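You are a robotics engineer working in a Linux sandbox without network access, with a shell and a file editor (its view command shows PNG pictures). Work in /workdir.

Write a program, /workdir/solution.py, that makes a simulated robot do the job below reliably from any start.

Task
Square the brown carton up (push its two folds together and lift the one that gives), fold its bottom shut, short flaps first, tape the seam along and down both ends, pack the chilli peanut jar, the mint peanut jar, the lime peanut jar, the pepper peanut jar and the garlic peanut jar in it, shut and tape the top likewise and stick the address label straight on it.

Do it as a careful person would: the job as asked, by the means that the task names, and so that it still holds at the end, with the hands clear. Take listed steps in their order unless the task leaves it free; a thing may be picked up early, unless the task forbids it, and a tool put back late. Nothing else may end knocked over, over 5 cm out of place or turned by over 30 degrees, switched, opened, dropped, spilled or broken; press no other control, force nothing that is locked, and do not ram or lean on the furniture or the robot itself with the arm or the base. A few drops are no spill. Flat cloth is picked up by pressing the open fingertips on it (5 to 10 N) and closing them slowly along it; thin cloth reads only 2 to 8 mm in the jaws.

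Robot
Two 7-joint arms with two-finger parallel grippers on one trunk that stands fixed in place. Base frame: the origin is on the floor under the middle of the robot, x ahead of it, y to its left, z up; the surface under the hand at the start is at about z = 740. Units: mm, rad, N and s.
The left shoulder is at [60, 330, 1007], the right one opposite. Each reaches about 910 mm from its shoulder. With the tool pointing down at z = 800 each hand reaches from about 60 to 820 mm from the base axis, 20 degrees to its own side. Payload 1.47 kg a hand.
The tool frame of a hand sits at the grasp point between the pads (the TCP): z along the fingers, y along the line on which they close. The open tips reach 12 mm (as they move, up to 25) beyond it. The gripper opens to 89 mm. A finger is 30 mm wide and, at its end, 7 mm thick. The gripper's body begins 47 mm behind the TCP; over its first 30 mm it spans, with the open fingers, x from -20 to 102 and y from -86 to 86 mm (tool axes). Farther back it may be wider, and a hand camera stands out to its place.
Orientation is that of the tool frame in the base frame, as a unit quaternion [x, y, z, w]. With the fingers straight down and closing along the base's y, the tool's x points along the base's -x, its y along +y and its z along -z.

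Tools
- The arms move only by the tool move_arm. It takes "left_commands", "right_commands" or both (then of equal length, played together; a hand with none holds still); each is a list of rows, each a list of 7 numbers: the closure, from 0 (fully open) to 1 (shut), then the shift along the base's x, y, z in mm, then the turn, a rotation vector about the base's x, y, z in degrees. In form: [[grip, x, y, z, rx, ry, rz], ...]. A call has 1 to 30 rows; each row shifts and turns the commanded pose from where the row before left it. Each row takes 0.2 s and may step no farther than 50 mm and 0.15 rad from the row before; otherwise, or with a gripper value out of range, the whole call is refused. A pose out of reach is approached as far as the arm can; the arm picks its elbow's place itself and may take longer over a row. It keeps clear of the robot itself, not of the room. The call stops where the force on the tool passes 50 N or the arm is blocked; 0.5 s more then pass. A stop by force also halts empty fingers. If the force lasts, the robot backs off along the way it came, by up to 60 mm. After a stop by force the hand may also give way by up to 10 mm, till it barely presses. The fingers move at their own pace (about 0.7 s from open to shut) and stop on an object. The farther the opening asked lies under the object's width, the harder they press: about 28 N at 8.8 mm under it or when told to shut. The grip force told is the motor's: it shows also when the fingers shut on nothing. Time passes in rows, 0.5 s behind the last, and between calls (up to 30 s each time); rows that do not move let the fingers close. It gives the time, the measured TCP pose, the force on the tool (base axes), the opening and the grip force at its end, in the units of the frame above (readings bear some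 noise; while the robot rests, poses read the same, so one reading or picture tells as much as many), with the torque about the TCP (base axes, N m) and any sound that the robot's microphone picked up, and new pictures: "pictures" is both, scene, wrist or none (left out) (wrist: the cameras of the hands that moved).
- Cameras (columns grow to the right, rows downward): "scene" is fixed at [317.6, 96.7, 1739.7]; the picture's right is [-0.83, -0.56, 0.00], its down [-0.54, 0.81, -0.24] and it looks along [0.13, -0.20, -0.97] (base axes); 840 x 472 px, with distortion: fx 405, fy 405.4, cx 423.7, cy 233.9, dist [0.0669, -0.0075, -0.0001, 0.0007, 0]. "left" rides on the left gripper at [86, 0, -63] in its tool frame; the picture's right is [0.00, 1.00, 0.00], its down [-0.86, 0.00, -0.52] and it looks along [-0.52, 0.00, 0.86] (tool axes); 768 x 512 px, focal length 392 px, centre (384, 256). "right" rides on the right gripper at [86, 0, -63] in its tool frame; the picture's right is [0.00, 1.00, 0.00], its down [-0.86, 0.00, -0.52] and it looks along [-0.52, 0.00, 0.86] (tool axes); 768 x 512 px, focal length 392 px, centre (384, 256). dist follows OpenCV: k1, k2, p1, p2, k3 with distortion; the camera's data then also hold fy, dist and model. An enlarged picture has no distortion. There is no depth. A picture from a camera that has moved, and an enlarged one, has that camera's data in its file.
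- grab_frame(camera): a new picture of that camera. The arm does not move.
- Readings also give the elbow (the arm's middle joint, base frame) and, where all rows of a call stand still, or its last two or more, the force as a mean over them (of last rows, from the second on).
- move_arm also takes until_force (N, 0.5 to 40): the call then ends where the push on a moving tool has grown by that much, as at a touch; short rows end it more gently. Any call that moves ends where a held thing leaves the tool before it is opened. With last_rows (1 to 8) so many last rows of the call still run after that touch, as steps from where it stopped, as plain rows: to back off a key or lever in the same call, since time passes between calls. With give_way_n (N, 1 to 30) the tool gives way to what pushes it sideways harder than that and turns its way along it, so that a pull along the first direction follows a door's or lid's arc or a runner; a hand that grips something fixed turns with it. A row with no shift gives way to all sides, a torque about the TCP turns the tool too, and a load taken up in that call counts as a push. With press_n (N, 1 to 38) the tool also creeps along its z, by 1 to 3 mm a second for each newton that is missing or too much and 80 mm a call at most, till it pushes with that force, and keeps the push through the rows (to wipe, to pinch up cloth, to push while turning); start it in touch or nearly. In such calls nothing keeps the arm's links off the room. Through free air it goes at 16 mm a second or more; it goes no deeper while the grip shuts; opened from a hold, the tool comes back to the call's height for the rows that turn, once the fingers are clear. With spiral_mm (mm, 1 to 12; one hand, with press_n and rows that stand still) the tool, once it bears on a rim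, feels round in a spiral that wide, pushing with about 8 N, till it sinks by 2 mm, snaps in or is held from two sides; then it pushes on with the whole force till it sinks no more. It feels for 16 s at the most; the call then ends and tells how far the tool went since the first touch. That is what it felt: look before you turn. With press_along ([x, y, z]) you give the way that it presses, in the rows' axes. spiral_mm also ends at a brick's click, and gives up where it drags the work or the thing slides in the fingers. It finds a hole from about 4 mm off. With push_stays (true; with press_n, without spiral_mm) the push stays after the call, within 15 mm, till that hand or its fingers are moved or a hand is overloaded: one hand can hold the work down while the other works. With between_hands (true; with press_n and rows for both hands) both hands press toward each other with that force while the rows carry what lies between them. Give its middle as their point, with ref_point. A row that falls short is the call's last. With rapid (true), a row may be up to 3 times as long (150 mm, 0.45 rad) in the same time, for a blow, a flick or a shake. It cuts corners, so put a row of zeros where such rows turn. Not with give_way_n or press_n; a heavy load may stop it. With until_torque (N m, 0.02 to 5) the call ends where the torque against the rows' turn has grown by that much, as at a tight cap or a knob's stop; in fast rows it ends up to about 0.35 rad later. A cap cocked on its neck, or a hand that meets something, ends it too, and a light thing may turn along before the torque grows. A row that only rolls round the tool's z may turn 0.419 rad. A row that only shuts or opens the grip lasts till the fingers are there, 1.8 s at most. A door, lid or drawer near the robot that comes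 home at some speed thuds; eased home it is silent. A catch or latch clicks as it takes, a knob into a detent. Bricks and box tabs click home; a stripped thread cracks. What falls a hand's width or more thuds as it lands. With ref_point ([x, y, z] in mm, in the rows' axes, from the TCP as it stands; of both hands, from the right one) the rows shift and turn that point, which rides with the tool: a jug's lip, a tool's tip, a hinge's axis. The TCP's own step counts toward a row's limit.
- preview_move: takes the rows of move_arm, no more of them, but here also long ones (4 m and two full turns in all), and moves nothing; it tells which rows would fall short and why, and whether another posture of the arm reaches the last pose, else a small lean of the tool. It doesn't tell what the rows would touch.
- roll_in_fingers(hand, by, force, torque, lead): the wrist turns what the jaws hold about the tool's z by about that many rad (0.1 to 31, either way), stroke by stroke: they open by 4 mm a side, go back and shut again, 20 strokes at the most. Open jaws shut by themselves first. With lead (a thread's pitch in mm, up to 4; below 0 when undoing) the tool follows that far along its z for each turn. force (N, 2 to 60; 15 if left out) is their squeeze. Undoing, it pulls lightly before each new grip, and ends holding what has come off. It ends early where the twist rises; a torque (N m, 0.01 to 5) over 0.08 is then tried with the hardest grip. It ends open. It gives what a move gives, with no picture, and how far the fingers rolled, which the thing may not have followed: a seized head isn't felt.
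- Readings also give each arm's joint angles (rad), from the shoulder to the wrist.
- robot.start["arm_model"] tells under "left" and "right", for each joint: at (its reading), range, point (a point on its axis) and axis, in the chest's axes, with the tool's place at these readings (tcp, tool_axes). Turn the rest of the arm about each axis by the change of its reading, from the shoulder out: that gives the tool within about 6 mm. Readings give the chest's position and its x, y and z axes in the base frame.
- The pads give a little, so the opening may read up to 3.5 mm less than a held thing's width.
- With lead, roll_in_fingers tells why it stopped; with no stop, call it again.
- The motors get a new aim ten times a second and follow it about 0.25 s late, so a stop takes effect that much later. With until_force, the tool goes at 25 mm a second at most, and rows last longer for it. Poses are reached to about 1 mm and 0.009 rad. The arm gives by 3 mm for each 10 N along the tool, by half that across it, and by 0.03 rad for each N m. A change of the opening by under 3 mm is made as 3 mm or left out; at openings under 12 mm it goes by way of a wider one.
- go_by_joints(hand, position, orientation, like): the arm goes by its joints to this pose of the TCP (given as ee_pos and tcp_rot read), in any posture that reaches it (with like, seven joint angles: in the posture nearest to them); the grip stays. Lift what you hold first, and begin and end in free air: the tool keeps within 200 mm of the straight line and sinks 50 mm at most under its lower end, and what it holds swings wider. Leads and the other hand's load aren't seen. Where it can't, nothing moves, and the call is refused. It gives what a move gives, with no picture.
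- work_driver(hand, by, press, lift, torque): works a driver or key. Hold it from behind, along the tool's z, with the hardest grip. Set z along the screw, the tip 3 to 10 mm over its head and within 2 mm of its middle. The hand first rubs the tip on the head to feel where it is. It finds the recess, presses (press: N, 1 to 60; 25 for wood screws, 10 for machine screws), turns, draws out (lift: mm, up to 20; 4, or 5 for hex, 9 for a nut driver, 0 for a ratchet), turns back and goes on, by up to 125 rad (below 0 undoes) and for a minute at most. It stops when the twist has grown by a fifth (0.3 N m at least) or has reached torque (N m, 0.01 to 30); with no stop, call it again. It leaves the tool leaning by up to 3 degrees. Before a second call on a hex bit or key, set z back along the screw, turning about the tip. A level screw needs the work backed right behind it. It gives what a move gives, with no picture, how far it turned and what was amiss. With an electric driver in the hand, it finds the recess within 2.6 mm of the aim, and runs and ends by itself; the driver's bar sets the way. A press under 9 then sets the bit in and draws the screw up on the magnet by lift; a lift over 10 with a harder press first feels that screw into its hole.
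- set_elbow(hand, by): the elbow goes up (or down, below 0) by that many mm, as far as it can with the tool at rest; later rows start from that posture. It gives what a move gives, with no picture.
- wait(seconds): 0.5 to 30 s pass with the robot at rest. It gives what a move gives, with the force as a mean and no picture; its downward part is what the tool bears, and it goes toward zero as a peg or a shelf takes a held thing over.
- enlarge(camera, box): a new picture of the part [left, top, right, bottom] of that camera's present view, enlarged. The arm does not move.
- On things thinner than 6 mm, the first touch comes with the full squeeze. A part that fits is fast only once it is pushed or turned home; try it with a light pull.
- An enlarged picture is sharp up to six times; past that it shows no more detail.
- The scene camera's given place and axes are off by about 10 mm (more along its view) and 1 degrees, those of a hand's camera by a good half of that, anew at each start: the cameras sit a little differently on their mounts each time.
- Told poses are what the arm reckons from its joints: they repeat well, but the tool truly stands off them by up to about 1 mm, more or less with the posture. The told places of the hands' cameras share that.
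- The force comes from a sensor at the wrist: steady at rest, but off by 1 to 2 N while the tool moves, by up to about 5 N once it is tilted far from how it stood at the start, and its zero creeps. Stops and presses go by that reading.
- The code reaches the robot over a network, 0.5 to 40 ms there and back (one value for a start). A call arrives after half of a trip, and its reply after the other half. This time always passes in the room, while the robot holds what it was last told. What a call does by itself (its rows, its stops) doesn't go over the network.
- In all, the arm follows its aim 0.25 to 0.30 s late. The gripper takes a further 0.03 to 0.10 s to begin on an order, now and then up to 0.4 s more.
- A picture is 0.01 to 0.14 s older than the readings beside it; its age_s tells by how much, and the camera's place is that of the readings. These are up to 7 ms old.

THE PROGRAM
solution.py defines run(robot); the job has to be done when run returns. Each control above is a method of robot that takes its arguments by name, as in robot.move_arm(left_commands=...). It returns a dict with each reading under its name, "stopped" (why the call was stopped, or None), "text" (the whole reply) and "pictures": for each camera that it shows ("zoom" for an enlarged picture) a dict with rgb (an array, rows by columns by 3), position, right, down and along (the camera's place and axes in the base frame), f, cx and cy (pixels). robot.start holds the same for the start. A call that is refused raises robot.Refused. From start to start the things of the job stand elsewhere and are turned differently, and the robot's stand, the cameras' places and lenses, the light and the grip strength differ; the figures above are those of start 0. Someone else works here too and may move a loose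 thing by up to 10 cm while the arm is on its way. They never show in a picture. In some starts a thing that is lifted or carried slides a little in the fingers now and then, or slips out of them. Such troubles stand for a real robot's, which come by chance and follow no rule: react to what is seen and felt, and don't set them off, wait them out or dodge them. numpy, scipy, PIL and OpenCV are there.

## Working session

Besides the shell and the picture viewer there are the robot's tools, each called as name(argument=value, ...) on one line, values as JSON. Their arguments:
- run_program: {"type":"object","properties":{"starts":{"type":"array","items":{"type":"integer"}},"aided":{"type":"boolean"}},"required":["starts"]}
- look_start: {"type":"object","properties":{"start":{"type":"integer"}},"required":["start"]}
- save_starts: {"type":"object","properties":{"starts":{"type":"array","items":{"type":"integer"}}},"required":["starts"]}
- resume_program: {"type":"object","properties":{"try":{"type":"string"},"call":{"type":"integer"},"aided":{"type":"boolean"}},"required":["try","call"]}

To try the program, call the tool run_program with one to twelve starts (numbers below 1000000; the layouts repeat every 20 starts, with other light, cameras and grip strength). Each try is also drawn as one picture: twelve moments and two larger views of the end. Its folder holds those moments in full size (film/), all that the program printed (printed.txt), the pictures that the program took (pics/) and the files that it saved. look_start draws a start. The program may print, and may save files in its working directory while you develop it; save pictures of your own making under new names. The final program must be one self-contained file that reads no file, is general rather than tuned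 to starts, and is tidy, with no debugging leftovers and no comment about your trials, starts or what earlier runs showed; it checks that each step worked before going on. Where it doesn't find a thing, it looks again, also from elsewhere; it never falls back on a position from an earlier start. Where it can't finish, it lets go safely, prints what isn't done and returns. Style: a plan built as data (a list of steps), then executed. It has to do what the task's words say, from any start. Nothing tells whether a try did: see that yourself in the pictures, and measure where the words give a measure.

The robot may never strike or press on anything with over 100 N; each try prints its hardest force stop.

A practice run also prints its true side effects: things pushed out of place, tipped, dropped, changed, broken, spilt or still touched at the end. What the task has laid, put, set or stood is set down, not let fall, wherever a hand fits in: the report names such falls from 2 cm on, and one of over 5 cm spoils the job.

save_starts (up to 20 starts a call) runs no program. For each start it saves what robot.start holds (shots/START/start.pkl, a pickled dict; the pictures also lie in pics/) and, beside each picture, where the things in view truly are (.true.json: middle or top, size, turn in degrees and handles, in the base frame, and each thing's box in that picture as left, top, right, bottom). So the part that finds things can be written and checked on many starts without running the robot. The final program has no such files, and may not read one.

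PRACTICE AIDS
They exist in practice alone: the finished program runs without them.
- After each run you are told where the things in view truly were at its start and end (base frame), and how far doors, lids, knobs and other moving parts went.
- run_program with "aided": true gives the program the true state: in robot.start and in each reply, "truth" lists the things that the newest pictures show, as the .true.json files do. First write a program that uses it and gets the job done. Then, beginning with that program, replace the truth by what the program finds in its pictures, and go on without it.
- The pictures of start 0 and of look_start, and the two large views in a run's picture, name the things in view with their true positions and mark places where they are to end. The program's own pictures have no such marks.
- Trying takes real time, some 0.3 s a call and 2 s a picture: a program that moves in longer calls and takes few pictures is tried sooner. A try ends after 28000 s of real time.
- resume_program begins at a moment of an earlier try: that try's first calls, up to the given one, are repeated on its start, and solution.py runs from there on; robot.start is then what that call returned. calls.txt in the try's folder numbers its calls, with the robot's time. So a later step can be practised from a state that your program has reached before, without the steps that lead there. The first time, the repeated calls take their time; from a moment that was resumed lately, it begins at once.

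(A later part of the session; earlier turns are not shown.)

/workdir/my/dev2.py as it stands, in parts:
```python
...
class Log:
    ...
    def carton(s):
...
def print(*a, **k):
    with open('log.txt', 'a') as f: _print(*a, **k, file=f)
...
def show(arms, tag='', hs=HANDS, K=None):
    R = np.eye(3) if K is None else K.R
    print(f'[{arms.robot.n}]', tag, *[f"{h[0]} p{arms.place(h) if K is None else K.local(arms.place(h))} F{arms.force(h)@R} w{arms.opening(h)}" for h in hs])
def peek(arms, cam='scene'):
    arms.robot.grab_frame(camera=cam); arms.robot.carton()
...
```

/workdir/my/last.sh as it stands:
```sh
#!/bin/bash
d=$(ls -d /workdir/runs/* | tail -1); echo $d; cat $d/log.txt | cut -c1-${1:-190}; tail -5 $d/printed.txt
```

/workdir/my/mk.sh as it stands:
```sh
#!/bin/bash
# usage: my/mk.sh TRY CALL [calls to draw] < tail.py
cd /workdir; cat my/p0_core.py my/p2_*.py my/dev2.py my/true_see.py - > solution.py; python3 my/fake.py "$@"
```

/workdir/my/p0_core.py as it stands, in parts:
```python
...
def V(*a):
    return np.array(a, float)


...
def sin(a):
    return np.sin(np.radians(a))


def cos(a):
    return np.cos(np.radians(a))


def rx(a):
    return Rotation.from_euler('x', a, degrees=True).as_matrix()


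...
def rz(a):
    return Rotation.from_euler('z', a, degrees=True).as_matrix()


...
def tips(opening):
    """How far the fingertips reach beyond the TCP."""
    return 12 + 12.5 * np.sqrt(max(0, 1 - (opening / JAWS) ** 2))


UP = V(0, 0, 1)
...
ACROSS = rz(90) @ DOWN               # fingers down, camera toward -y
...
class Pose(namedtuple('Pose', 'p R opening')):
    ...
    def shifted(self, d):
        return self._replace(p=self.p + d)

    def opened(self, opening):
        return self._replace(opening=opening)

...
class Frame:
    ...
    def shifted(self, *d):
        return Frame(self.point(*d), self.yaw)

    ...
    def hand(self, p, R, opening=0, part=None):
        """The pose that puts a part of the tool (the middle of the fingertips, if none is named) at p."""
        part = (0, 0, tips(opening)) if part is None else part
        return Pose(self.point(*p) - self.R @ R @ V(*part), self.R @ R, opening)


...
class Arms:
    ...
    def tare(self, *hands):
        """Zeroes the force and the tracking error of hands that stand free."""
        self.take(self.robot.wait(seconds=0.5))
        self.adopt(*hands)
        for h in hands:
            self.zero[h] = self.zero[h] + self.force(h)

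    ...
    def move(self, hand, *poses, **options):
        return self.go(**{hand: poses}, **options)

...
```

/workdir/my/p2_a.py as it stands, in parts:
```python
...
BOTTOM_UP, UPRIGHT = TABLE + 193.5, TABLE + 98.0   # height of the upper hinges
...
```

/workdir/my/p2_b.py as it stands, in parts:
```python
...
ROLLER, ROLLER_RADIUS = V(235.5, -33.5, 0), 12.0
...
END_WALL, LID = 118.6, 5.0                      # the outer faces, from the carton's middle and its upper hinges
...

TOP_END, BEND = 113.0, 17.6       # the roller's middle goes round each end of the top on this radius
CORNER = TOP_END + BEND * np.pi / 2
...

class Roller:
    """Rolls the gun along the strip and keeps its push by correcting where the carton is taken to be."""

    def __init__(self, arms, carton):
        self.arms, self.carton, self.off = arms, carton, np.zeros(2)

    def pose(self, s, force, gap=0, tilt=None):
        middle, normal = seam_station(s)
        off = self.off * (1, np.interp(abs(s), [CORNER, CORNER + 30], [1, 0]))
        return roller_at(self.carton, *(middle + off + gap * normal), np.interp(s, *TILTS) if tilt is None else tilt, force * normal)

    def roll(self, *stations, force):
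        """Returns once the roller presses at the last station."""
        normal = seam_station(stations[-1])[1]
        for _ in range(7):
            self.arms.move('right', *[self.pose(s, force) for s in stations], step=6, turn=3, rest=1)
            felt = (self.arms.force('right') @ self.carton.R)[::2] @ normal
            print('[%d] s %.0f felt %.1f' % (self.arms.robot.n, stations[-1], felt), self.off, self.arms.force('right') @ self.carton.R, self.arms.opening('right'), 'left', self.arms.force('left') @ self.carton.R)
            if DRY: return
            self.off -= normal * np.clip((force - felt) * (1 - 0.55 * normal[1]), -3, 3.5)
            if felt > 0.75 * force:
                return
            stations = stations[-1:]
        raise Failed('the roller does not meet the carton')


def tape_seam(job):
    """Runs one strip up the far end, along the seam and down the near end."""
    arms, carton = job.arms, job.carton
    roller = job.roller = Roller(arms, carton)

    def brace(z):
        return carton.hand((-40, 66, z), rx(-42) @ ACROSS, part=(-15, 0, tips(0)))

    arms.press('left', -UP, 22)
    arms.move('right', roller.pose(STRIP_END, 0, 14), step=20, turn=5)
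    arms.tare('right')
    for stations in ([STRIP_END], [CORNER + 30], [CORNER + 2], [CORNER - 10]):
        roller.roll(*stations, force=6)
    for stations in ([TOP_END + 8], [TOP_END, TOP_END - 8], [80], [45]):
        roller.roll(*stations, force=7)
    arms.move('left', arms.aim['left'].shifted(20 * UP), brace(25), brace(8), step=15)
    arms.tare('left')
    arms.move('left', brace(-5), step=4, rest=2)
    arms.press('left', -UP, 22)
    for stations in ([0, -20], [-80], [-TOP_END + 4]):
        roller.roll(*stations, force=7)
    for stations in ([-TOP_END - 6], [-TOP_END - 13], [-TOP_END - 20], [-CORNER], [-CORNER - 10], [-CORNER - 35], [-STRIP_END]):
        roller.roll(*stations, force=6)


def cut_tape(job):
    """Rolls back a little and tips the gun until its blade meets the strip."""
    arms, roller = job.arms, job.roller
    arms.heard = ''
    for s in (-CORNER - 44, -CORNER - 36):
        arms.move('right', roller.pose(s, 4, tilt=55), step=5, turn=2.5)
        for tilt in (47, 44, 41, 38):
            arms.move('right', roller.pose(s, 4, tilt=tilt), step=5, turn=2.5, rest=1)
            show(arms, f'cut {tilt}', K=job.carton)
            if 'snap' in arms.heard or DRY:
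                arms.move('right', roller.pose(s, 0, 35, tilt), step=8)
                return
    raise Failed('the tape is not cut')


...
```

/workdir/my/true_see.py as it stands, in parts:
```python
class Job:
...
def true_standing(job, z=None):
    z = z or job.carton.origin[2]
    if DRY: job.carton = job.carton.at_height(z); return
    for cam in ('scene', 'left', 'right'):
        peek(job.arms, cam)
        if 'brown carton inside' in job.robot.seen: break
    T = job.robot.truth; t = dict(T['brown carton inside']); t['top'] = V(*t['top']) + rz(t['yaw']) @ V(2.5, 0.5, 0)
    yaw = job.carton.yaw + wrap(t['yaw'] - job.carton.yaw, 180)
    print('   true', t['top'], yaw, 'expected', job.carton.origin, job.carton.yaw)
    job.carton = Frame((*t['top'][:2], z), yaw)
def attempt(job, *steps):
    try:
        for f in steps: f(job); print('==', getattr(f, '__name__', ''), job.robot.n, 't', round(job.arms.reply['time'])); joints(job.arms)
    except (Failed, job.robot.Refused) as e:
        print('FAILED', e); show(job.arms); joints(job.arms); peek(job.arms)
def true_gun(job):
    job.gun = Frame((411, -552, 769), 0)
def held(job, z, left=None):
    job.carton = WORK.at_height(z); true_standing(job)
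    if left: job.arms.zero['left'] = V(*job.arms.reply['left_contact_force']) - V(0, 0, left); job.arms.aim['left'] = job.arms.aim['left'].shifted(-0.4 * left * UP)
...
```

resume_program(try="049_start15", call=272, aided=true)

```text
start 15: the program ran to its end; ended at 567 s after 27 calls; force stops 0; side effects: carton back top is still touched; carton front top is still touched; tape gun is still touched; picture: runs/050_start15/film.png
truly, at the start (base frame, mm): brown carton middle [475.0, -125.0, 742.0], turned -90.0 degrees; chilli peanut jar middle [373.0, 166.0, 788.0], turned -99.0 degrees; brown carton inside top [430.0, -125.0, 838.0], turned -90.0 degrees; mint peanut jar middle [419.0, 74.0, 788.0], turned -90.0 degrees; lime peanut jar middle [465.0, 166.0, 788.0], turned -81.0 degrees; pepper peanut jar middle [511.0, 74.0, 788.0], turned -99.0 degrees; garlic peanut jar middle [557.0, 166.0, 788.0], turned -90.0 degrees; address label middle [669.0, 85.0, 815.0], turned -90.0 degrees; brown carton left bottom flap middle [380.0, -105.0, 749.0], turned to 0.0 degrees (shut 90.0, open 0.0); brown carton front bottom flap middle [376.0, -125.0, 742.0], turned to 0.0 degrees (shut 90.0, open 0.0); brown carton left wall middle [475.0, -105.0, 749.0], turned to 2.0 degrees (shut 90.0, open 0.0); jar board middle [465.0, 120.0, 745.0], turned -90.0 degrees; brown carton back bottom flap middle [376.0, -315.0, 752.0], turned to 0.0 degrees (shut 90.0, open 0.0); brown carton back wall middle [475.0, -315.0, 752.0], turned to 178.0 degrees (shut 90.0, open 0.0); brown carton left top flap middle [570.0, -105.0, 749.0], turned to 0.0 degrees (shut 90.0, open 0.0); brown carton front top flap middle [574.0, -125.0, 742.0], turned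 to 0.0 degrees (shut 90.0, open 0.0)
truly, at the end (base frame, mm): brown carton middle [433.0, -225.0, 792.0], turned 139.0 degrees; lime peanut jar middle [398.0, 96.0, 788.0], turned -82.0 degrees; address label middle [669.0, 85.0, 815.0], turned -90.0 degrees; brown carton right top flap middle [444.0, -104.0, 839.0], turned to 90.0 degrees (shut 90.0, open 0.0); brown carton front top flap middle [465.0, -189.0, 843.0], turned to 90.3 degrees (shut 90.0, open 0.0); brown carton back top flap middle [525.0, -112.0, 843.0], turned to 90.2 degrees (shut 90.0, open 0.0); red tape gun middle [646.0, -274.0, 958.0], turned 102.0 degrees; brown carton right wall middle [407.0, -73.0, 792.0], turned to 88.0 degrees (shut 90.0, open 0.0); brown carton left top flap middle [545.0, -197.0, 839.0], turned to 90.0 degrees (shut 90.0, open 0.0); brown carton back wall middle [557.0, -76.0, 792.0], turned to 92.0 degrees (shut 90.0, open 0.0); brown carton left wall middle [583.0, -228.0, 792.0], turned to 88.0 degrees (shut 90.0, open 0.0); jar board middle [465.0, 120.0, 745.0], turned -90.0 degrees; leaflet middle [845.0, -220.0, 873.0], turned -90.0 degrees; label feeder middle [695.0, 85.0, 777.0], turned -90.0 degrees
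truly, parts that move: brown carton left bottom flap turns from 90 (shut) to 0 (open) degrees: 0 at the start, 0 to 89.9 on the way, 89.8 at the end; brown carton front bottom flap turns from 90 (shut) to 0 (open) degrees: 0 at the start, 0 to 90.1 on the way, 90 at the end; brown carton left wall turns from 90 (shut) to 0 (open) degrees: 2 at the start, 2 to 88 on the way, 88 at the end; brown carton back bottom flap turns from 90 (shut) to 0 (open) degrees: 0 at the start, 0 to 90.1 on the way, 90 at the end; brown carton back wall turns from 90 (shut) to 0 (open) degrees: 178 at the start, 92 to 178 on the way, 92 at the end; brown carton left top flap turns from 90 (shut) to 0 (open) degrees: 0 at the start, -0.4 to 90 on the way, 90 at the end; brown carton front top flap turns from 90 (shut) to 0 (open) degrees: 0 at the start, -11.9 to 90.3 on the way, 90.3 at the end; brown carton right top flap turns from 90 (shut) to 0 (open) degrees: 0.3 at the start, -0.2 to 92.8 on the way, 90 at the end
```

```bash
cd /workdir; my/last.sh 220
```

```text
/workdir/runs/050_start15
   [1] carton [433, -225, 792] yaw 139 tilt 90  Lb=90 Bt=90 Ft=90 Lt=90 Rt=90 Bw=92 Lw=88 Rw=88
   [2] carton [433, -225, 792] yaw 139 tilt 90  Lb=90 Bt=90 Ft=90 Lt=90 Rt=90 Bw=92 Lw=88 Rw=88
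   [3] carton [433, -225, 792] yaw 139 tilt 90  Fb=90 Bt=90 Ft=90 Lt=90 Rt=90 Bw=92 Lw=88 Rw=88
   true [ 494.8 -151.7  748. ] -41.0 expected [ 510. -148.  838.] -42
   swing right [-0.39, -0.27, -0.2, 2.44, 0.3, 0.65, 2.35] [-0.32, -0.28, -0.25, 2.44, 0.27, 0.63, 2.37]
[9] gun r p[ 456.7 -552.3  830.3] F[-0.1  0.  -4.1] w21.9
== take_gun 11 t 546
   q [0.27, 0.42, 0.65, 1.98, -0.5, 0.61, -1.1] [-0.07, 0.85, -0.54, 1.12, 1.43, 1.68, -1.2]
[15] s 201 felt 8.2 [0. 0.] [8.2 0.5 0.5] 22.5 left [ 0.2 -0.2 19.4]
[16] s 171 felt 6.0 [2.2 0. ] [ 6.   0.2 -0.5] 22.5 left [ 0.1 -0.2 19.3]
[17] s 143 felt 5.9 [2.2 0. ] [ 5.9  0.3 -0.4] 22.5 left [ 0.5 -0.5 19.3]
[18] s 131 felt 3.4 [2.1 0. ] [ 4.5  0.1 -0.8] 22.5 left [ 0.3 -0.4 19.5]
[19] s 131 felt 4.8 [ 0.6 -1. ] [5.6 0.1 0.1] 22.5 left [ 0.6 -0.7 19.2]
[20] s 121 felt 2.3 [-0.1 -1.5] [ 6.6  0.2 -0.6] 22.5 left [ 0.5 -0.5 19.2]
[21] s 121 felt 3.3 [-1.2 -3.6] [6.7 0.1 0.4] 22.5 left [ 0.7 -0.6 19.3]
[22] s 121 felt 3.2 [-2.  -5.3] [6.9 0.2 0.2] 22.5 left [ 0.5 -0.5 19.3]
[23] s 121 felt 2.7 [-2.8 -7. ] [ 7.   0.3 -0.4] 22.5 left [ 0.6 -0.5 19.3]
[24] s 121 felt 3.6 [-3.8 -8.9] [ 6.9 -0.2  0.6] 22.8 left [ 0.8 -0.6 19.3]
[25] s 121 felt 3.7 [ -4.6 -10.5] [7.1 0.1 0.7] 22.8 left [ 0.4 -0.6 19.3]
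[26] s 121 felt 3.2 [ -5.3 -12. ] [7.  0.  0.1] 22.8 left [ 0.5 -0.5 19.2]
FAILED the roller does not meet the carton
[26]  l p[ 437.7 -117.5  868.1] F[ 0.1 -0.7 19.2] w0.0 r p[ 634.3 -271.9 1025.1] F[ 5.3 -4.6  0.1] w22.8
   q [0.27, 0.42, 0.65, 1.97, -0.5, 0.61, -1.1] [0.44, 0.09, -0.6, 2.03, 1.19, 0.93, -1.64]
   [27] carton [433, -225, 792] yaw 139 tilt 90  Fb=90 Bt=90 Ft=90 Lt=90 Rt=90 Bw=92 Lw=88 Rw=88
```

View /workdir/runs/050_start15/film.png

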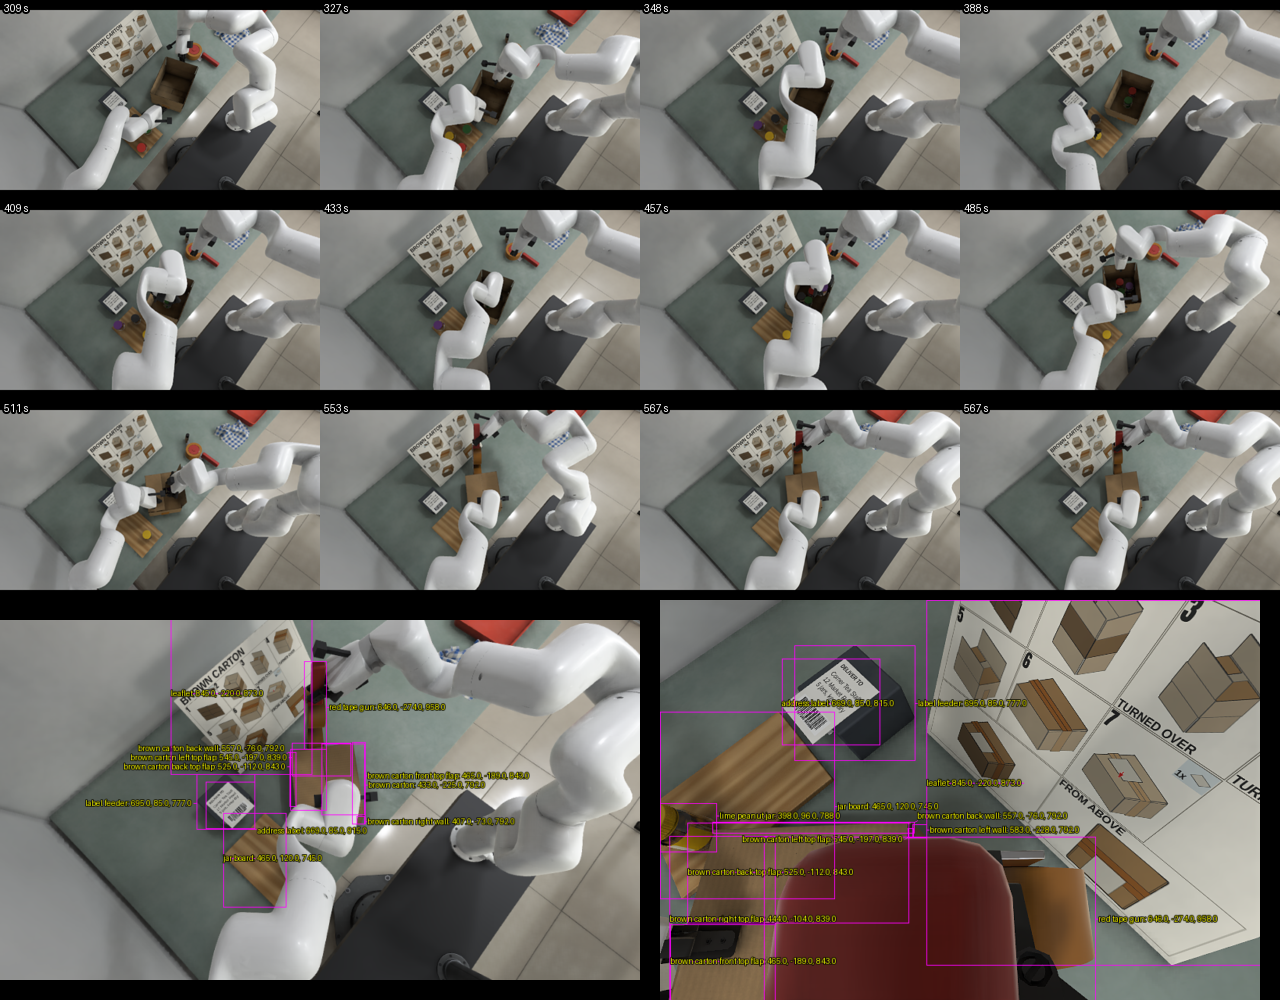

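```bash
cd /workdir; python3 - <<'EOF'
s=open('/workdir/my/p2_b.py').read()
a=s.index('TOP_END, BEND'); b=s.index('class Roller')
s=s[:a]+'''CORNER = END_WALL + 20            # s at which the roller has come round an edge of the top
STRIP_END = CORNER + 64
TILTS = (-STRIP_END, -CORNER, -END_WALL, -80, 0, END_WALL, CORNER, STRIP_END), (75, 72, 28, 15, 0, 0, -35, -38)


def seam_station(s):
    """The roller's middle and the carton's outward normal at s, in mm along the strip from its middle."""
    bend = ROLLER_RADIUS + (0 if s > 0 else 5)
    lean = np.clip((abs(s) - END_WALL) / (CORNER - END_WALL), 0, 1) * 90
    normal = V(np.sign(s) * sin(lean), cos(lean))
    inset = ROLLER_RADIUS - bend
    z = min(LID + inset, LID - (abs(s) - CORNER))
    return V(np.clip(s, -END_WALL - inset, END_WALL + inset), z) + bend * normal, normal


'''+s[b:]
s=s.replace('''    for stations in ([STRIP_END], [CORNER + 30], [CORNER + 2], [CORNER - 10]):
        roller.roll(*stations, force=6)
    for stations in ([TOP_END + 8], [TOP_END, TOP_END - 8], [80], [45]):
        roller.roll(*stations, force=7)
''','''    for stations in ([STRIP_END], [CORNER + 30], [CORNER + 4]):
        roller.roll(*stations, force=6)
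    arms.move('right', *[roller.pose(s, 4.5) for s in np.linspace(CORNER, END_WALL, 5)], step=6, turn=3)
    show(arms, 'corner', K=carton)
    for stations in ([END_WALL - 14], [80], [45]):
        roller.roll(*stations, force=7)
''').replace('''[-80], [-TOP_END + 4]):''','''[-80], [-END_WALL + 10]):''').replace('''([-TOP_END - 6], [-TOP_END - 13], [-TOP_END - 20], [-CORNER], [-CORNER - 10], [-CORNER - 35], [-STRIP_END])''','''([-END_WALL, -END_WALL - 5], [-END_WALL - 10], [-END_WALL - 15], [-CORNER], [-CORNER - 15], [-CORNER - 40], [-STRIP_END])''').replace("(-CORNER - 44, -CORNER - 36)","(-CORNER - 50, -CORNER - 42)")
open('/workdir/my/p2_b.py','w').write(s)
EOF
cat >> my/true_see.py <<'EOF'
def look_legs(job):
    arms, K = job.arms, job.carton
    peek(arms); peek(arms, 'left')
EOF
my/mk.sh 049_start15 272 <<EOF
def run(robot):
    job=Job(robot); held(job, UPRIGHT, 17); true_gun(job)
    attempt(job, take_gun, tape_seam, cut_tape, look_legs, put_gun_back, true_standing)
EOF
```

```text
call 40: right self 10.86 row 5
call 41: right self 12.15 row 0
call 44: left wall -31.0 link 3 row 5
dry ok 50 calls 107 s {'left': array([-0.8,  0.5,  1.1,  1.9,  0.2,  1.3, -2. ]), 'right': array([-0.3, -0.3, -0.2,  2.4,  0.2,  0.7,  2.4])}
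```

resume_program(try="049_start15", call=272, aided=true)

```text
start 15: the program crashed; ended at 524 s after 3 calls; force stops 0; side effects: carton back top is still touched; carton front top is still touched; picture: runs/051_start15/film.png
truly, at the start (base frame, mm): brown carton middle [475.0, -125.0, 742.0], turned -90.0 degrees; chilli peanut jar middle [373.0, 166.0, 788.0], turned -99.0 degrees; brown carton inside top [430.0, -125.0, 838.0], turned -90.0 degrees; mint peanut jar middle [419.0, 74.0, 788.0], turned -90.0 degrees; lime peanut jar middle [465.0, 166.0, 788.0], turned -81.0 degrees; pepper peanut jar middle [511.0, 74.0, 788.0], turned -99.0 degrees; garlic peanut jar middle [557.0, 166.0, 788.0], turned -90.0 degrees; address label middle [669.0, 85.0, 815.0], turned -90.0 degrees; brown carton left bottom flap middle [380.0, -105.0, 749.0], turned to 0.0 degrees (shut 90.0, open 0.0); brown carton front bottom flap middle [376.0, -125.0, 742.0], turned to 0.0 degrees (shut 90.0, open 0.0); brown carton left wall middle [475.0, -105.0, 749.0], turned to 2.0 degrees (shut 90.0, open 0.0); jar board middle [465.0, 120.0, 745.0], turned -90.0 degrees; brown carton back bottom flap middle [376.0, -315.0, 752.0], turned to 0.0 degrees (shut 90.0, open 0.0); brown carton back wall middle [475.0, -315.0, 752.0], turned to 178.0 degrees (shut 90.0, open 0.0); brown carton left top flap middle [570.0, -105.0, 749.0], turned to 0.0 degrees (shut 90.0, open 0.0); brown carton front top flap middle [574.0, -125.0, 742.0], turned to 0.0 degrees (shut 90.0, open 0.0)
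truly, at the end (base frame, mm): brown carton middle [433.0, -225.0, 792.0], turned 139.0 degrees; lime peanut jar middle [398.0, 96.0, 788.0], turned -82.0 degrees; address label middle [669.0, 85.0, 815.0], turned -90.0 degrees; brown carton right top flap middle [444.0, -104.0, 839.0], turned to 90.0 degrees (shut 90.0, open 0.0); brown carton front top flap middle [465.0, -189.0, 843.0], turned to 90.2 degrees (shut 90.0, open 0.0); brown carton back top flap middle [525.0, -112.0, 843.0], turned to 90.2 degrees (shut 90.0, open 0.0); brown carton right wall middle [407.0, -73.0, 792.0], turned to 88.0 degrees (shut 90.0, open 0.0); brown carton left top flap middle [545.0, -197.0, 839.0], turned to 90.0 degrees (shut 90.0, open 0.0); brown carton back wall middle [557.0, -76.0, 792.0], turned to 92.0 degrees (shut 90.0, open 0.0); brown carton front bottom flap middle [465.0, -189.0, 742.0], turned to 90.0 degrees (shut 90.0, open 0.0); brown carton left wall middle [582.0, -228.0, 792.0], turned to 88.0 degrees (shut 90.0, open 0.0); jar board middle [465.0, 120.0, 745.0], turned -90.0 degrees; red tape gun middle [512.0, -533.0, 769.0], turned 0.0 degrees; label feeder middle [695.0, 85.0, 777.0], turned -90.0 degrees; leaflet middle [845.0, -220.0, 873.0], turned -90.0 degrees
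truly, parts that move: brown carton left bottom flap turns from 90 (shut) to 0 (open) degrees: 0 at the start, 0 to 0 on the way, 0 at the end; brown carton front bottom flap turns from 90 (shut) to 0 (open) degrees: 0 at the start, 0 to 90 on the way, 90 at the end; brown carton left wall turns from 90 (shut) to 0 (open) degrees: 2 at the start, 2 to 88 on the way, 88 at the end; brown carton back bottom flap turns from 90 (shut) to 0 (open) degrees: 0 at the start, 0 to 0 on the way, 0 at the end; brown carton back wall turns from 90 (shut) to 0 (open) degrees: 178 at the start, 92 to 178 on the way, 92 at the end; brown carton left top flap turns from 90 (shut) to 0 (open) degrees: 0 at the start, 0 to 90 on the way, 90 at the end; brown carton front top flap turns from 90 (shut) to 0 (open) degrees: 0 at the start, 0 to 90.2 on the way, 90.2 at the end; brown carton right top flap turns from 90 (shut) to 0 (open) degrees: 90 at the start, 90 to 90 on the way, 90 at the end
Traceback (most recent call last):
  File "solution.py", line 804, in run
    job=Job(robot); held(job, UPRIGHT, 17); true_gun(job)
                    ~~~~^^^^^^^^^^^^^^^^^^
  File "solution.py", line 791, in held
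    job.carton = WORK.at_height(z); true_standing(job)
                                    ~~~~~~~~~~~~~^^^^^
  File "solution.py", line 779, in true_standing
    T = job.robot.truth; t = dict(T['brown carton inside']); t['top'] = V(*t['top']) + rz(t['yaw']) @ V(2.5, 0.5, 0)
                                  ~^^^^^^^^^^^^^^^^^^^^^^^
KeyError: 'brown carton inside'
```

```bash
cd /workdir; my/last.sh 220
```

```text
/workdir/runs/051_start15
   [1] carton [433, -225, 792] yaw 139 tilt 90  Fb=90 Bt=90 Ft=90 Lt=90 Rt=90 Bw=92 Lw=88 Rw=88
   [2] carton [433, -225, 792] yaw 139 tilt 90  Fb=90 Bt=90 Ft=90 Lt=90 Rt=90 Bw=92 Lw=88 Rw=88
   [3] carton [433, -225, 792] yaw 139 tilt 90  Fb=90 Bt=90 Ft=90 Lt=90 Rt=90 Bw=92 Lw=88 Rw=88
                                    ~~~~~~~~~~~~~^^^^^
  File "solution.py", line 779, in true_standing
    T = job.robot.truth; t = dict(T['brown carton inside']); t['top'] = V(*t['top']) + rz(t['yaw']) @ V(2.5, 0.5, 0)
                                  ~^^^^^^^^^^^^^^^^^^^^^^^
KeyError: 'brown carton inside'
```

```bash
cd /workdir; python3 - <<'EOF'
s=open('/workdir/my/true_see.py').read()
s=s.replace("if 'brown carton inside' in job.robot.seen: break","if 'brown carton' in job.robot.seen: break")
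s=s.replace("t = dict(T['brown carton inside']); t['top'] = V(*t['top']) + rz(t['yaw']) @ V(2.5, 0.5, 0)","t = dict(T['brown carton']); t['top'] = min((V(*t['centre']) + rz(t['yaw']) @ V(0, k * 96.7, 0) for k in (1, -1)), key=lambda p: np.linalg.norm((p - job.carton.origin)[:2]))")
open('/workdir/my/true_see.py','w').write(s)
EOF
my/mk.sh 049_start15 272 >/dev/null <<EOF
def run(robot):
    job=Job(robot); held(job, UPRIGHT, 17); true_gun(job)
    attempt(job, take_gun, tape_seam, cut_tape, look_legs, put_gun_back, true_standing)
EOF
```

```text
(no output)
```

resume_program(try="049_start15", call=272, aided=true)

```text
start 15: the program ran to its end; ended at 621 s after 46 calls; force stops 0; side effects: carton back top is still touched; tape gun is still touched; picture: runs/052_start15/film.png
truly, at the start (base frame, mm): brown carton middle [475.0, -125.0, 742.0], turned -90.0 degrees; chilli peanut jar middle [373.0, 166.0, 788.0], turned -99.0 degrees; brown carton inside top [430.0, -125.0, 838.0], turned -90.0 degrees; mint peanut jar middle [419.0, 74.0, 788.0], turned -90.0 degrees; lime peanut jar middle [465.0, 166.0, 788.0], turned -81.0 degrees; pepper peanut jar middle [511.0, 74.0, 788.0], turned -99.0 degrees; garlic peanut jar middle [557.0, 166.0, 788.0], turned -90.0 degrees; address label middle [669.0, 85.0, 815.0], turned -90.0 degrees; brown carton left bottom flap middle [380.0, -105.0, 749.0], turned to 0.0 degrees (shut 90.0, open 0.0); brown carton front bottom flap middle [376.0, -125.0, 742.0], turned to 0.0 degrees (shut 90.0, open 0.0); brown carton left wall middle [475.0, -105.0, 749.0], turned to 2.0 degrees (shut 90.0, open 0.0); jar board middle [465.0, 120.0, 745.0], turned -90.0 degrees; brown carton back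 bottom flap middle [376.0, -315.0, 752.0], turned to 0.0 degrees (shut 90.0, open 0.0); brown carton back wall middle [475.0, -315.0, 752.0], turned to 178.0 degrees (shut 90.0, open 0.0); brown carton left top flap middle [570.0, -105.0, 749.0], turned to 0.0 degrees (shut 90.0, open 0.0); brown carton front top flap middle [574.0, -125.0, 742.0], turned to 0.0 degrees (shut 90.0, open 0.0)
truly, at the end (base frame, mm): brown carton middle [436.0, -227.0, 792.0], turned 139.0 degrees; lime peanut jar middle [398.0, 96.0, 788.0], turned -82.0 degrees; address label middle [669.0, 85.0, 815.0], turned -90.0 degrees; brown carton back top flap middle [527.0, -114.0, 843.0], turned to 90.2 degrees (shut 90.0, open 0.0); red tape gun middle [349.0, -55.0, 958.0], turned -90.0 degrees; brown carton right top flap middle [446.0, -106.0, 839.0], turned to 90.0 degrees (shut 90.0, open 0.0); brown carton back wall middle [558.0, -77.0, 792.0], turned to 92.0 degrees (shut 90.0, open 0.0); brown carton front top flap middle [467.0, -191.0, 843.0], turned to 90.2 degrees (shut 90.0, open 0.0); brown carton right wall middle [409.0, -76.0, 792.0], turned to 88.0 degrees (shut 90.0, open 0.0); brown carton left top flap middle [548.0, -199.0, 839.0], turned to 90.0 degrees (shut 90.0, open 0.0); brown carton left wall middle [585.0, -229.0, 792.0], turned to 88.0 degrees (shut 90.0, open 0.0); jar board middle [465.0, 120.0, 745.0], turned -90.0 degrees; label feeder middle [695.0, 85.0, 777.0], turned -90.0 degrees; leaflet middle [845.0, -220.0, 873.0], turned -90.0 degrees
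truly, parts that move: brown carton left bottom flap turns from 90 (shut) to 0 (open) degrees: 0 at the start, 0 to 0 on the way, 0 at the end; brown carton front bottom flap turns from 90 (shut) to 0 (open) degrees: 0 at the start, 0 to 90 on the way, 90 at the end; brown carton left wall turns from 90 (shut) to 0 (open) degrees: 2 at the start, 2 to 88 on the way, 88 at the end; brown carton back bottom flap turns from 90 (shut) to 0 (open) degrees: 0 at the start, 0 to 0 on the way, 0 at the end; brown carton back wall turns from 90 (shut) to 0 (open) degrees: 178 at the start, 92 to 178 on the way, 92 at the end; brown carton left top flap turns from 90 (shut) to 0 (open) degrees: 0 at the start, 0 to 90 on the way, 90 at the end; brown carton front top flap turns from 90 (shut) to 0 (open) degrees: 0 at the start, 0 to 90.3 on the way, 90.2 at the end; brown carton right top flap turns from 90 (shut) to 0 (open) degrees: 90 at the start, 90 to 90 on the way, 90 at the end
```

```bash
cd /workdir; my/last.sh 220
```

```text
/workdir/runs/052_start15
   [1] carton [433, -225, 792] yaw 139 tilt 90  Fb=90 Bt=90 Ft=90 Lt=90 Rt=90 Bw=92 Lw=88 Rw=88
   true [ 496.4 -152.   792. ] -41.0 expected [ 510. -148.  838.] -42
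   swing right [-0.39, -0.27, -0.19, 2.44, 0.29, 0.64, 2.36] [-0.32, -0.28, -0.25, 2.44, 0.27, 0.63, 2.37]
[7] gun r p[ 455.4 -552.4  828.5] F[-0.  0. -4.] w21.9
== take_gun 9 t 546
   q [0.27, 0.42, 0.65, 1.97, -0.5, 0.61, -1.1] [-0.07, 0.85, -0.53, 1.12, 1.42, 1.67, -1.19]
   [13 move_arm] heard: rip
[13] s 203 felt 4.9 [0. 0.] [4.9 0.3 0.2] 22.5 left [ 0.1 -0.3 19.5]
   [14 move_arm] heard: rip, snap, rip
[14] s 169 felt 5.5 [-1.1 -0. ] [ 5.5  0.1 -0.4] 22.5 left [ 0.2 -0.4 19.2]
   [15 move_arm] heard: rip
[15] s 143 felt 6.0 [-1.6 -0. ] [ 6.   0.6 -0.3] 22.5 left [ 0.3 -0.4 19.3]
   [16 move_arm] heard: rip
[16] corner l p[-67.  -12.4  30. ] F[ 0.5 -0.5 18.8] w0.0 r p[152.9   1.  210.4] F[3.8 0.2 1.6] w22.5
[17] s 105 felt 6.6 [-1.6 -0. ] [ 7.8 -0.1  6.6] 22.5 left [ 0.8 -0.4 18.8]
[18] s 80 felt 8.1 [-1.6 -0.2] [9.4 1.7 8.1] 26.1 left [ 0.5 -0.4 19. ]
   [19 move_arm] heard: rip
[19] s 45 felt 12.3 [-1.6  0.3] [ 1.6  0.  12.3] 21.9 left [ 1.6 -0.6 18.5]
   [23 move_arm] heard: snap
[23] s -20 felt 8.6 [-1.6  2.7] [0.7 0.6 8.6] 21.9 left [-9.2  0.9 20.1]
[24] s -80 felt 7.4 [-1.6  3.5] [ 0.6 -0.4  7.4] 21.9 left [-9.   0.8 19.8]
[25] s -109 felt 8.3 [-1.6  3.7] [ 0.8 -0.5  8.3] 21.9 left [-8.7  0.7 19.8]
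[26] s -124 felt 4.6 [-1.6  4.3] [-0.8 -0.   4.6] 21.9 left [-9.   0.9 19.9]
[27] s -129 felt 5.8 [-1.3  3.6] [-2.   0.2  6.1] 21.9 left [-8.6  0.7 19.7]
[28] s -134 felt 5.5 [-1.2  3.5] [-3.  -0.2  6.9] 21.9 left [-8.4  0.8 19.8]
[29] s -139 felt 1.8 [-0.8  3.4] [-1.8 -0.2  6.8] 21.9 left [-8.3  0.7 19.5]
[30] s -139 felt 4.2 [2.7 3.4] [-4.2 -0.4  7.8] 21.9 left [-8.2  0.6 19.5]
[31] s -139 felt 6.8 [4.5 3.4] [-6.8 -0.2  9.1] 22.5 left [-8.   0.6 19.5]
[32] s -154 felt 8.6 [3.7 3.4] [-8.6  1.4 12.2] 23.7 left [-7.9  0.4 19.4]
[33] s -179 felt 5.9 [1.1 3.4] [-5.9  0.5  9.8] 28.5 left [-3.1 -0.4 17.6]
[34] s -203 felt 2.7 [1.2 3.4] [-2.7  0.3  9.7] 32.4 left [-3.4 -0.3 17.8]
[35] s -203 felt 5.7 [4.5 3.4] [-5.7  0.7  9.5] 32.7 left [-3.4 -0.6 17.8]
== tape_seam 35 t 600
   q [-0.15, 0.92, 0.92, 1.49, 0.06, 1.11, -1.75] [0.03, -1.73, 2.02, 2.65, 0.76, 0.27, -0.09]
[37] cut 47 l p[-37.6  70.4  34.1] F[-3.6 -0.5 17.9] w0.0 r p[-239.5    2.6  114. ] F[ 0.7 -0.7 -0.4] w21.9
[38] cut 44 l p[-37.6  70.4  34.1] F[-3.8 -0.4 17.9] w0.0 r p[-230.6    2.9  120.3] F[ 0.6 -0.6 -0.5] w21.9
[39] cut 41 l p[-37.6  70.4  34.1] F[-3.5 -0.5 18. ] w0.0 r p[-220.7    2.5  125.9] F[ 0.5 -0.5 -0.7] w21.9
[40] cut 38 l p[-37.6  70.4  34.1] F[-3.9 -0.6 17.9] w0.0 r p[-212.5    2.8  130.1] F[ 0.3 -0.5 -0.4] w21.9
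[42] cut 47 l p[-37.5  70.5  34.1] F[-3.8 -0.4 18.1] w0.0 r p[-238.2    2.7  122. ] F[ 0.8 -0.5 -0.5] w21.9
[43] cut 44 l p[-37.5  70.5  34.1] F[-3.8 -0.7 18. ] w0.0 r p[-229.5    3.4  128.3] F[ 0.6 -0.4 -0.3] w21.9
[44] cut 41 l p[-37.5  70.5  34.1] F[-3.9 -0.7 18. ] w0.0 r p[-220.7    2.8  134.1] F[ 0.5 -0.6 -0.3] w21.9
[45] cut 38 l p[-37.5  70.5  34.1] F[-4.1 -0.5 18.2] w0.0 r p[-211.4    2.7  139.5] F[ 0.2 -0.5 -0.5] w21.9
FAILED the tape is not cut
[45]  l p[514.4 -74.2 872.1] F[-3.4  2.3 18.2] w0.0 r p[338.7 -11.3 977.5] F[-0.2 -0.5 -0.5] w21.9
   q [-0.15, 0.92, 0.92, 1.49, 0.06, 1.11, -1.75] [-0.04, -0.87, 1.06, 2.96, -0.24, -0.24, 0.26]
   [46] carton [436, -227, 792] yaw 139 tilt 90  Fb=90 Bt=90 Ft=90 Lt=90 Rt=90 Bw=92 Lw=88 Rw=88
```

View /workdir/runs/052_start15/film.png

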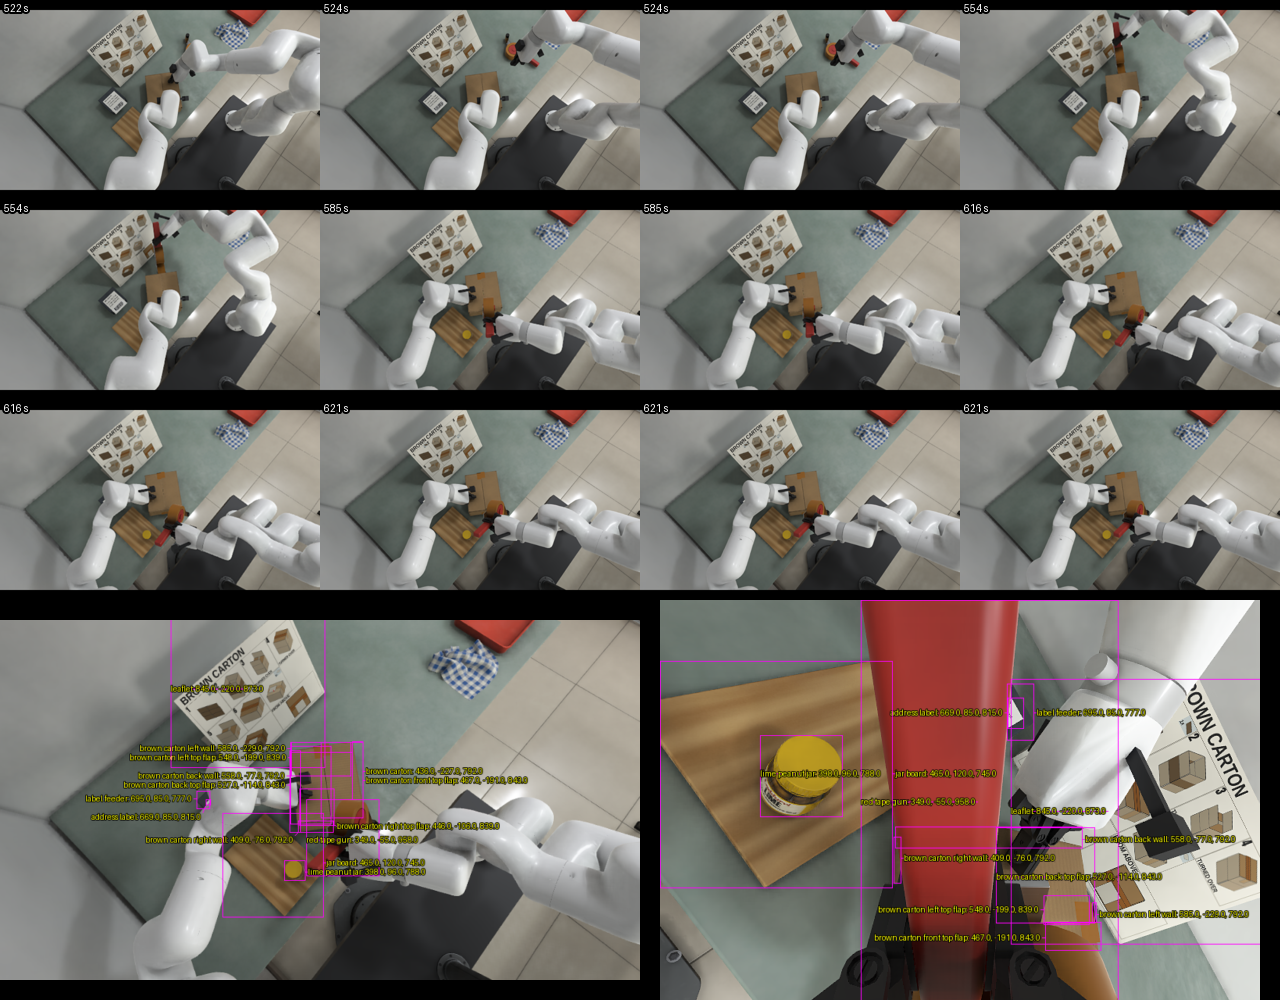

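```bash
cd /workdir; cat my/gun.py; cat runs/042_start15/log.txt | grep -v "^   q" | cut -c1-150 | sed -n 1,22p; grep -h "heard" runs/050_start15/states.jsonl | python3 -c "
import sys,json
for l in sys.stdin:
    d=json.loads(l); print(d['n'],d.get('heard'))" | grep -v None
```

```text
ROL=V(235.5,-33.5,0); GP=V(41.3,-0.3,-3); RG=ry(-37.3)@DOWN
def gun_at(P,G,g=GP,Rg=RG): return (np.array(P,float)+G@(g-ROL),G@Rg)
def GT(t): return np.stack([V(sind(t),0,-cosd(t)),V(cosd(t),0,sind(t)),V(0,-1,0)],1)
def pressed(K,x,z,t,fu=0,fz=0,y=0):
    l=GT(t)@(ROL-GP); l[1]=0; n=unit(np.cross(l,V(0,1,0))); F=V(fu,0,fz); d=1.5*(F@n)*n+0.55*F
    return gun_at(K.c+K.R@V(x-d[0],y,z-d[2]),K.R@GT(t))
   [1] carton [589, -83, 886] yaw 136 tilt 90 in [522, -153, 931]  Bb=90 Fb=90 Lb=90 Rb=90 Rt=0 Bw=92 Lw=88 Rw=88
   true [ 519.5 -150.   886. ] -44.0 expected [ 510.  -148.   933.5] -42
== true_gun 1 t 133
   swing right [-0.3, -0.28, -0.28, 2.44, 0.26, 0.62, 2.38] (-0.3, -0.3, -0.25, 2.45, 0.2, 0.65, 2.4)
[7] gun r p[ 455.7 -552.   828.3] F[ 0.1 -0.1 -4. ] w21.9
== take_gun 9 t 154
   [12 move_arm] stopped in row 7 (right hand): touch
[12] touch l p[-62.8  -5.2  31.7] F[7.  0.8 2.5] w0.0 r p[277.5   2.3  71.6] F[ 1.  -0.3 -0.1] w21.9
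[ 4.2 -0.7 -1.9]
[13] (130.6, -61.0, -38, (6, 0)) l p[-63.   -6.1  31.9] F[ 6.5 -0.3  2.7] w0.0 r p[271.9   1.8  75.8] F[ 4.7  0.5 -0. ] w21.9
   [14] carton [585, -79, 886] yaw 137 tilt 90 in [519, -149, 931]  Bb=89 Fb=89 Lb=90 Rb=90 Rt=0 Bw=92 Rw=88
   [15 move_arm] heard: rip
[15] (130.6, -30, -38, (6, 0)) l p[-63.   -6.   31.9] F[ 6.5 -0.3  2.7] w0.0 r p[271.7   1.7 106.2] F[ 3.8 -0.1 -0.8] w21.9
   [16 move_arm] heard: rip
[16] (130.6, 5.0, -35, (6, 0)) l p[-62.7  -6.   31.9] F[ 7.9 -0.1  2.7] w0.0 r p[263.1   2.2 150.6] F[ 3.7 -0.2  1.2] w22.5
[17] (np.float64(129.72620625480144), np.float64(9.495279120990944), np.float64(-26.444444444444443), (np.float64(5.5631031274007245), np.float64(2.24
   [18 move_arm] heard: rip
[18] (np.float64(127.08528137423856), np.float64(13.48528137423857), np.float64(-17.5), (np.float64(4.242640687119286), np.float64(4.242640687119285))
[19] (np.float64(123.28877354187128), np.float64(16.046058241429286), np.float64(-8.944444444444443), (np.float64(2.535410878197065), np.float64(5.973
[20] (np.float64(118.6), np.float64(17.0), np.float64(0.0), (np.float64(4.286263797015736e-16), np.float64(7.0))) l p[-62.8  -6.   32. ] F[ 7.7 -0.3  
[21] (90, 17.0, 0, (0, 7)) l p[-63.1  -6.3  31.2] F[ 7.  -0.3  2.4] w0.0 r p[128.1   2.8 209. ] F[5.6 0.1 1.5] w22.5
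[22] (65, 17.0, 0, (0, 7)) l p[-62.8  -5.8  30.9] F[ 7.1 -0.7  2. ] w0.0 r p[103.7   2.6 209.7] F[ 6.3 -0.5  2.3] w22.5
```

```bash
cd /workdir; ls runs/052_start15/film runs/052_start15/pics; python3 - <<'EOF'
import cv2,glob,numpy as np
fs=sorted(glob.glob('/workdir/runs/052_start15/film/*'))
ims=[cv2.imread(f) for f in fs]
print([i.shape for i in ims])
out=[cv2.resize(ims[k][90:290,330:530],None,fx=3,fy=3,interpolation=cv2.INTER_CUBIC) for k in (5,11)]
cv2.imwrite('/workdir/my/a.png',np.hstack(out))
EOF
```

```text
runs/052_start15/film:
00_522s.png
01_524s.png
02_524s.png
03_554s.png
04_554s.png
05_585s.png
06_585s.png
07_616s.png
08_616s.png
09_621s.png
10_621s.png
11_621s.png

runs/052_start15/pics:
328_scene.json
328_scene.png
376_scene.json
376_scene.png
[(400, 640, 3), (400, 640, 3), (400, 640, 3), (400, 640, 3), (400, 640, 3), (400, 640, 3), (400, 640, 3), (400, 640, 3), (400, 640, 3), (400, 640, 3), (400, 640, 3), (400, 640, 3)]
```

View /workdir/my/a.png

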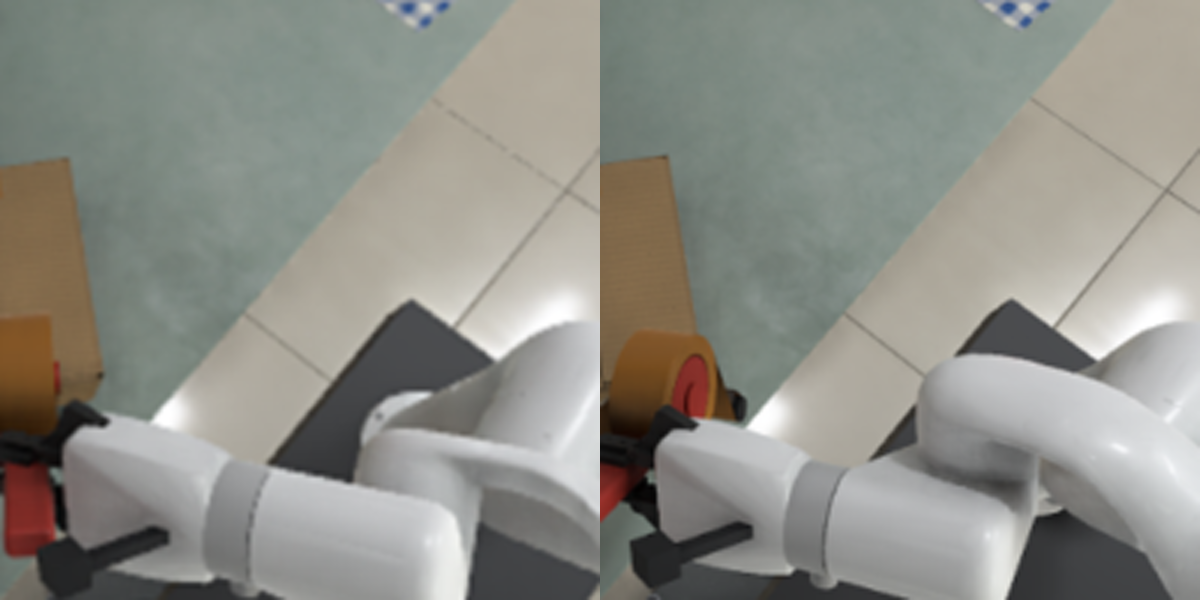

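```bash
cd /workdir; python3 - <<'EOF'
import cv2,glob,numpy as np
im=cv2.imread('/workdir/runs/052_start15/pics/376_scene.png')
a=cv2.resize(im[130:330,330:550],None,fx=3,fy=3,interpolation=cv2.INTER_CUBIC)
b=cv2.resize(cv2.imread('/workdir/runs/052_start15/film/05_585s.png')[110:310,230:450],None,fx=3,fy=3,interpolation=cv2.INTER_CUBIC)
cv2.imwrite('/workdir/my/a.png',np.hstack([b,a]))
EOF
```

```text
(no output)
```

View /workdir/my/a.png

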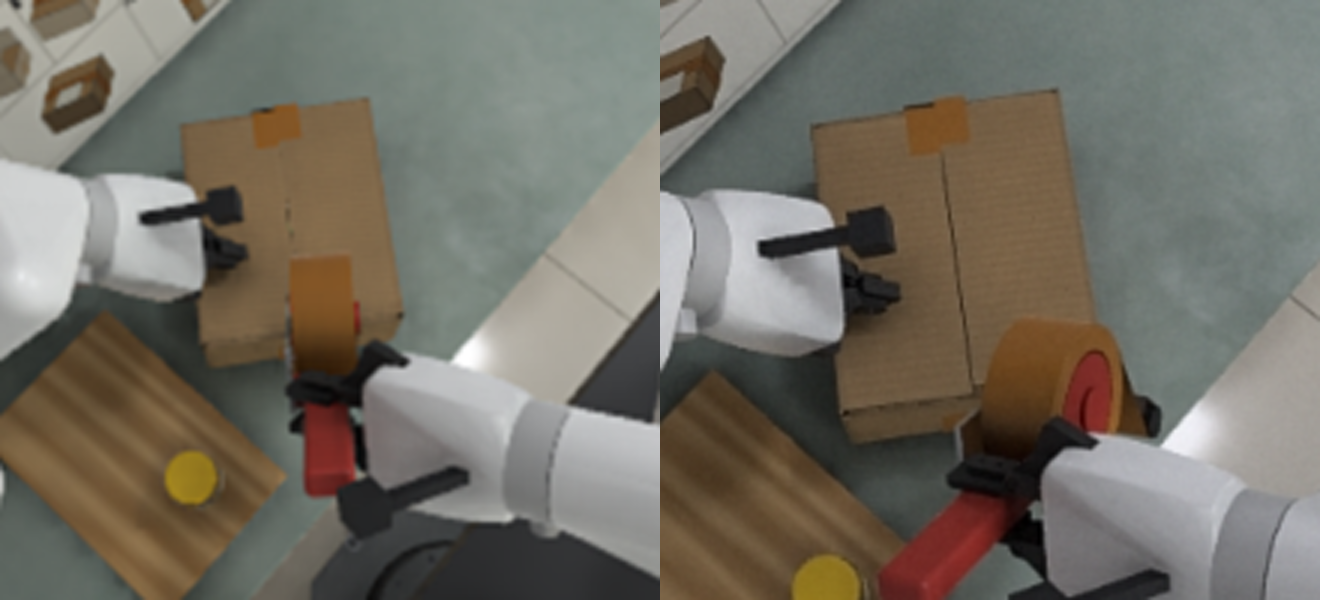

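```bash
cd /workdir; my/mk.sh 052_start15 281 <<'EOF'
def test(job):
    arms, carton = job.arms, job.carton
    roller = Roller(arms, carton)
    arms.move('right', roller.pose(CORNER + 48, 0, 14), step=20, turn=5)
    arms.tare('right')
    for stations in ([CORNER + 48], [CORNER + 38], [CORNER + 28], [CORNER + 2]):
        roller.roll(*stations, force=6)
    arms.move('right', roller.pose(CORNER, 0, 3), *[roller.pose(s, 0, 4) for s in np.linspace(CORNER, END_WALL, 5)], roller.pose(END_WALL - 6, 0, 4), step=6, turn=3)
    show(arms, 'corner', K=carton)
    for stations in ([END_WALL - 6], [100]):
        roller.roll(*stations, force=6)
    s = 100
    for gap in (15, 22, 30):
        arms.move('right', roller.pose(s, 0, 4), roller.pose(s - gap, 0, 4), step=6)
        roller.roll(s - gap, force=6); s -= gap + 12; roller.roll(s, force=6)
        peek(arms)
        if gap == 22:
            def brace(z): return carton.hand((-40, 66, z), rx(-42) @ ACROSS, part=(-15, 0, tips(0)))
            arms.move('left', arms.aim['left'].shifted(20 * UP), brace(25), brace(8), step=15)
            arms.tare('left')
            arms.move('left', brace(-5), step=4, rest=2)
    roller.roll(-40, force=6); peek(arms, 'left')
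    arms.move('right', roller.pose(-40, 0, 4), roller.pose(-40, 0, 60), step=6); peek(arms, 'left')
def run(robot):
    job=Job(robot); held(job, UPRIGHT, 17); true_gun(job); job.arms.aim['right'] = job.arms.aim['right'].opened(0)
    attempt(job, test)
EOF
sed -n 279,284p runs/052_start15/calls.txt
```

```text
dry ok 28 calls 38 s {'left': array([-0.1,  0.9,  0.9,  1.4,  0.1,  1.2, -1.8]), 'right': array([ 0.4, -0.5, -0. ,  2.5,  0.8,  0.4, -1.1])}
279 534.9 s move_arm
280 542.3 s move_arm
281 546.4 s move_arm
282 547.6 s move_arm
283 549.2 s move_arm
284 550.2 s wait
```

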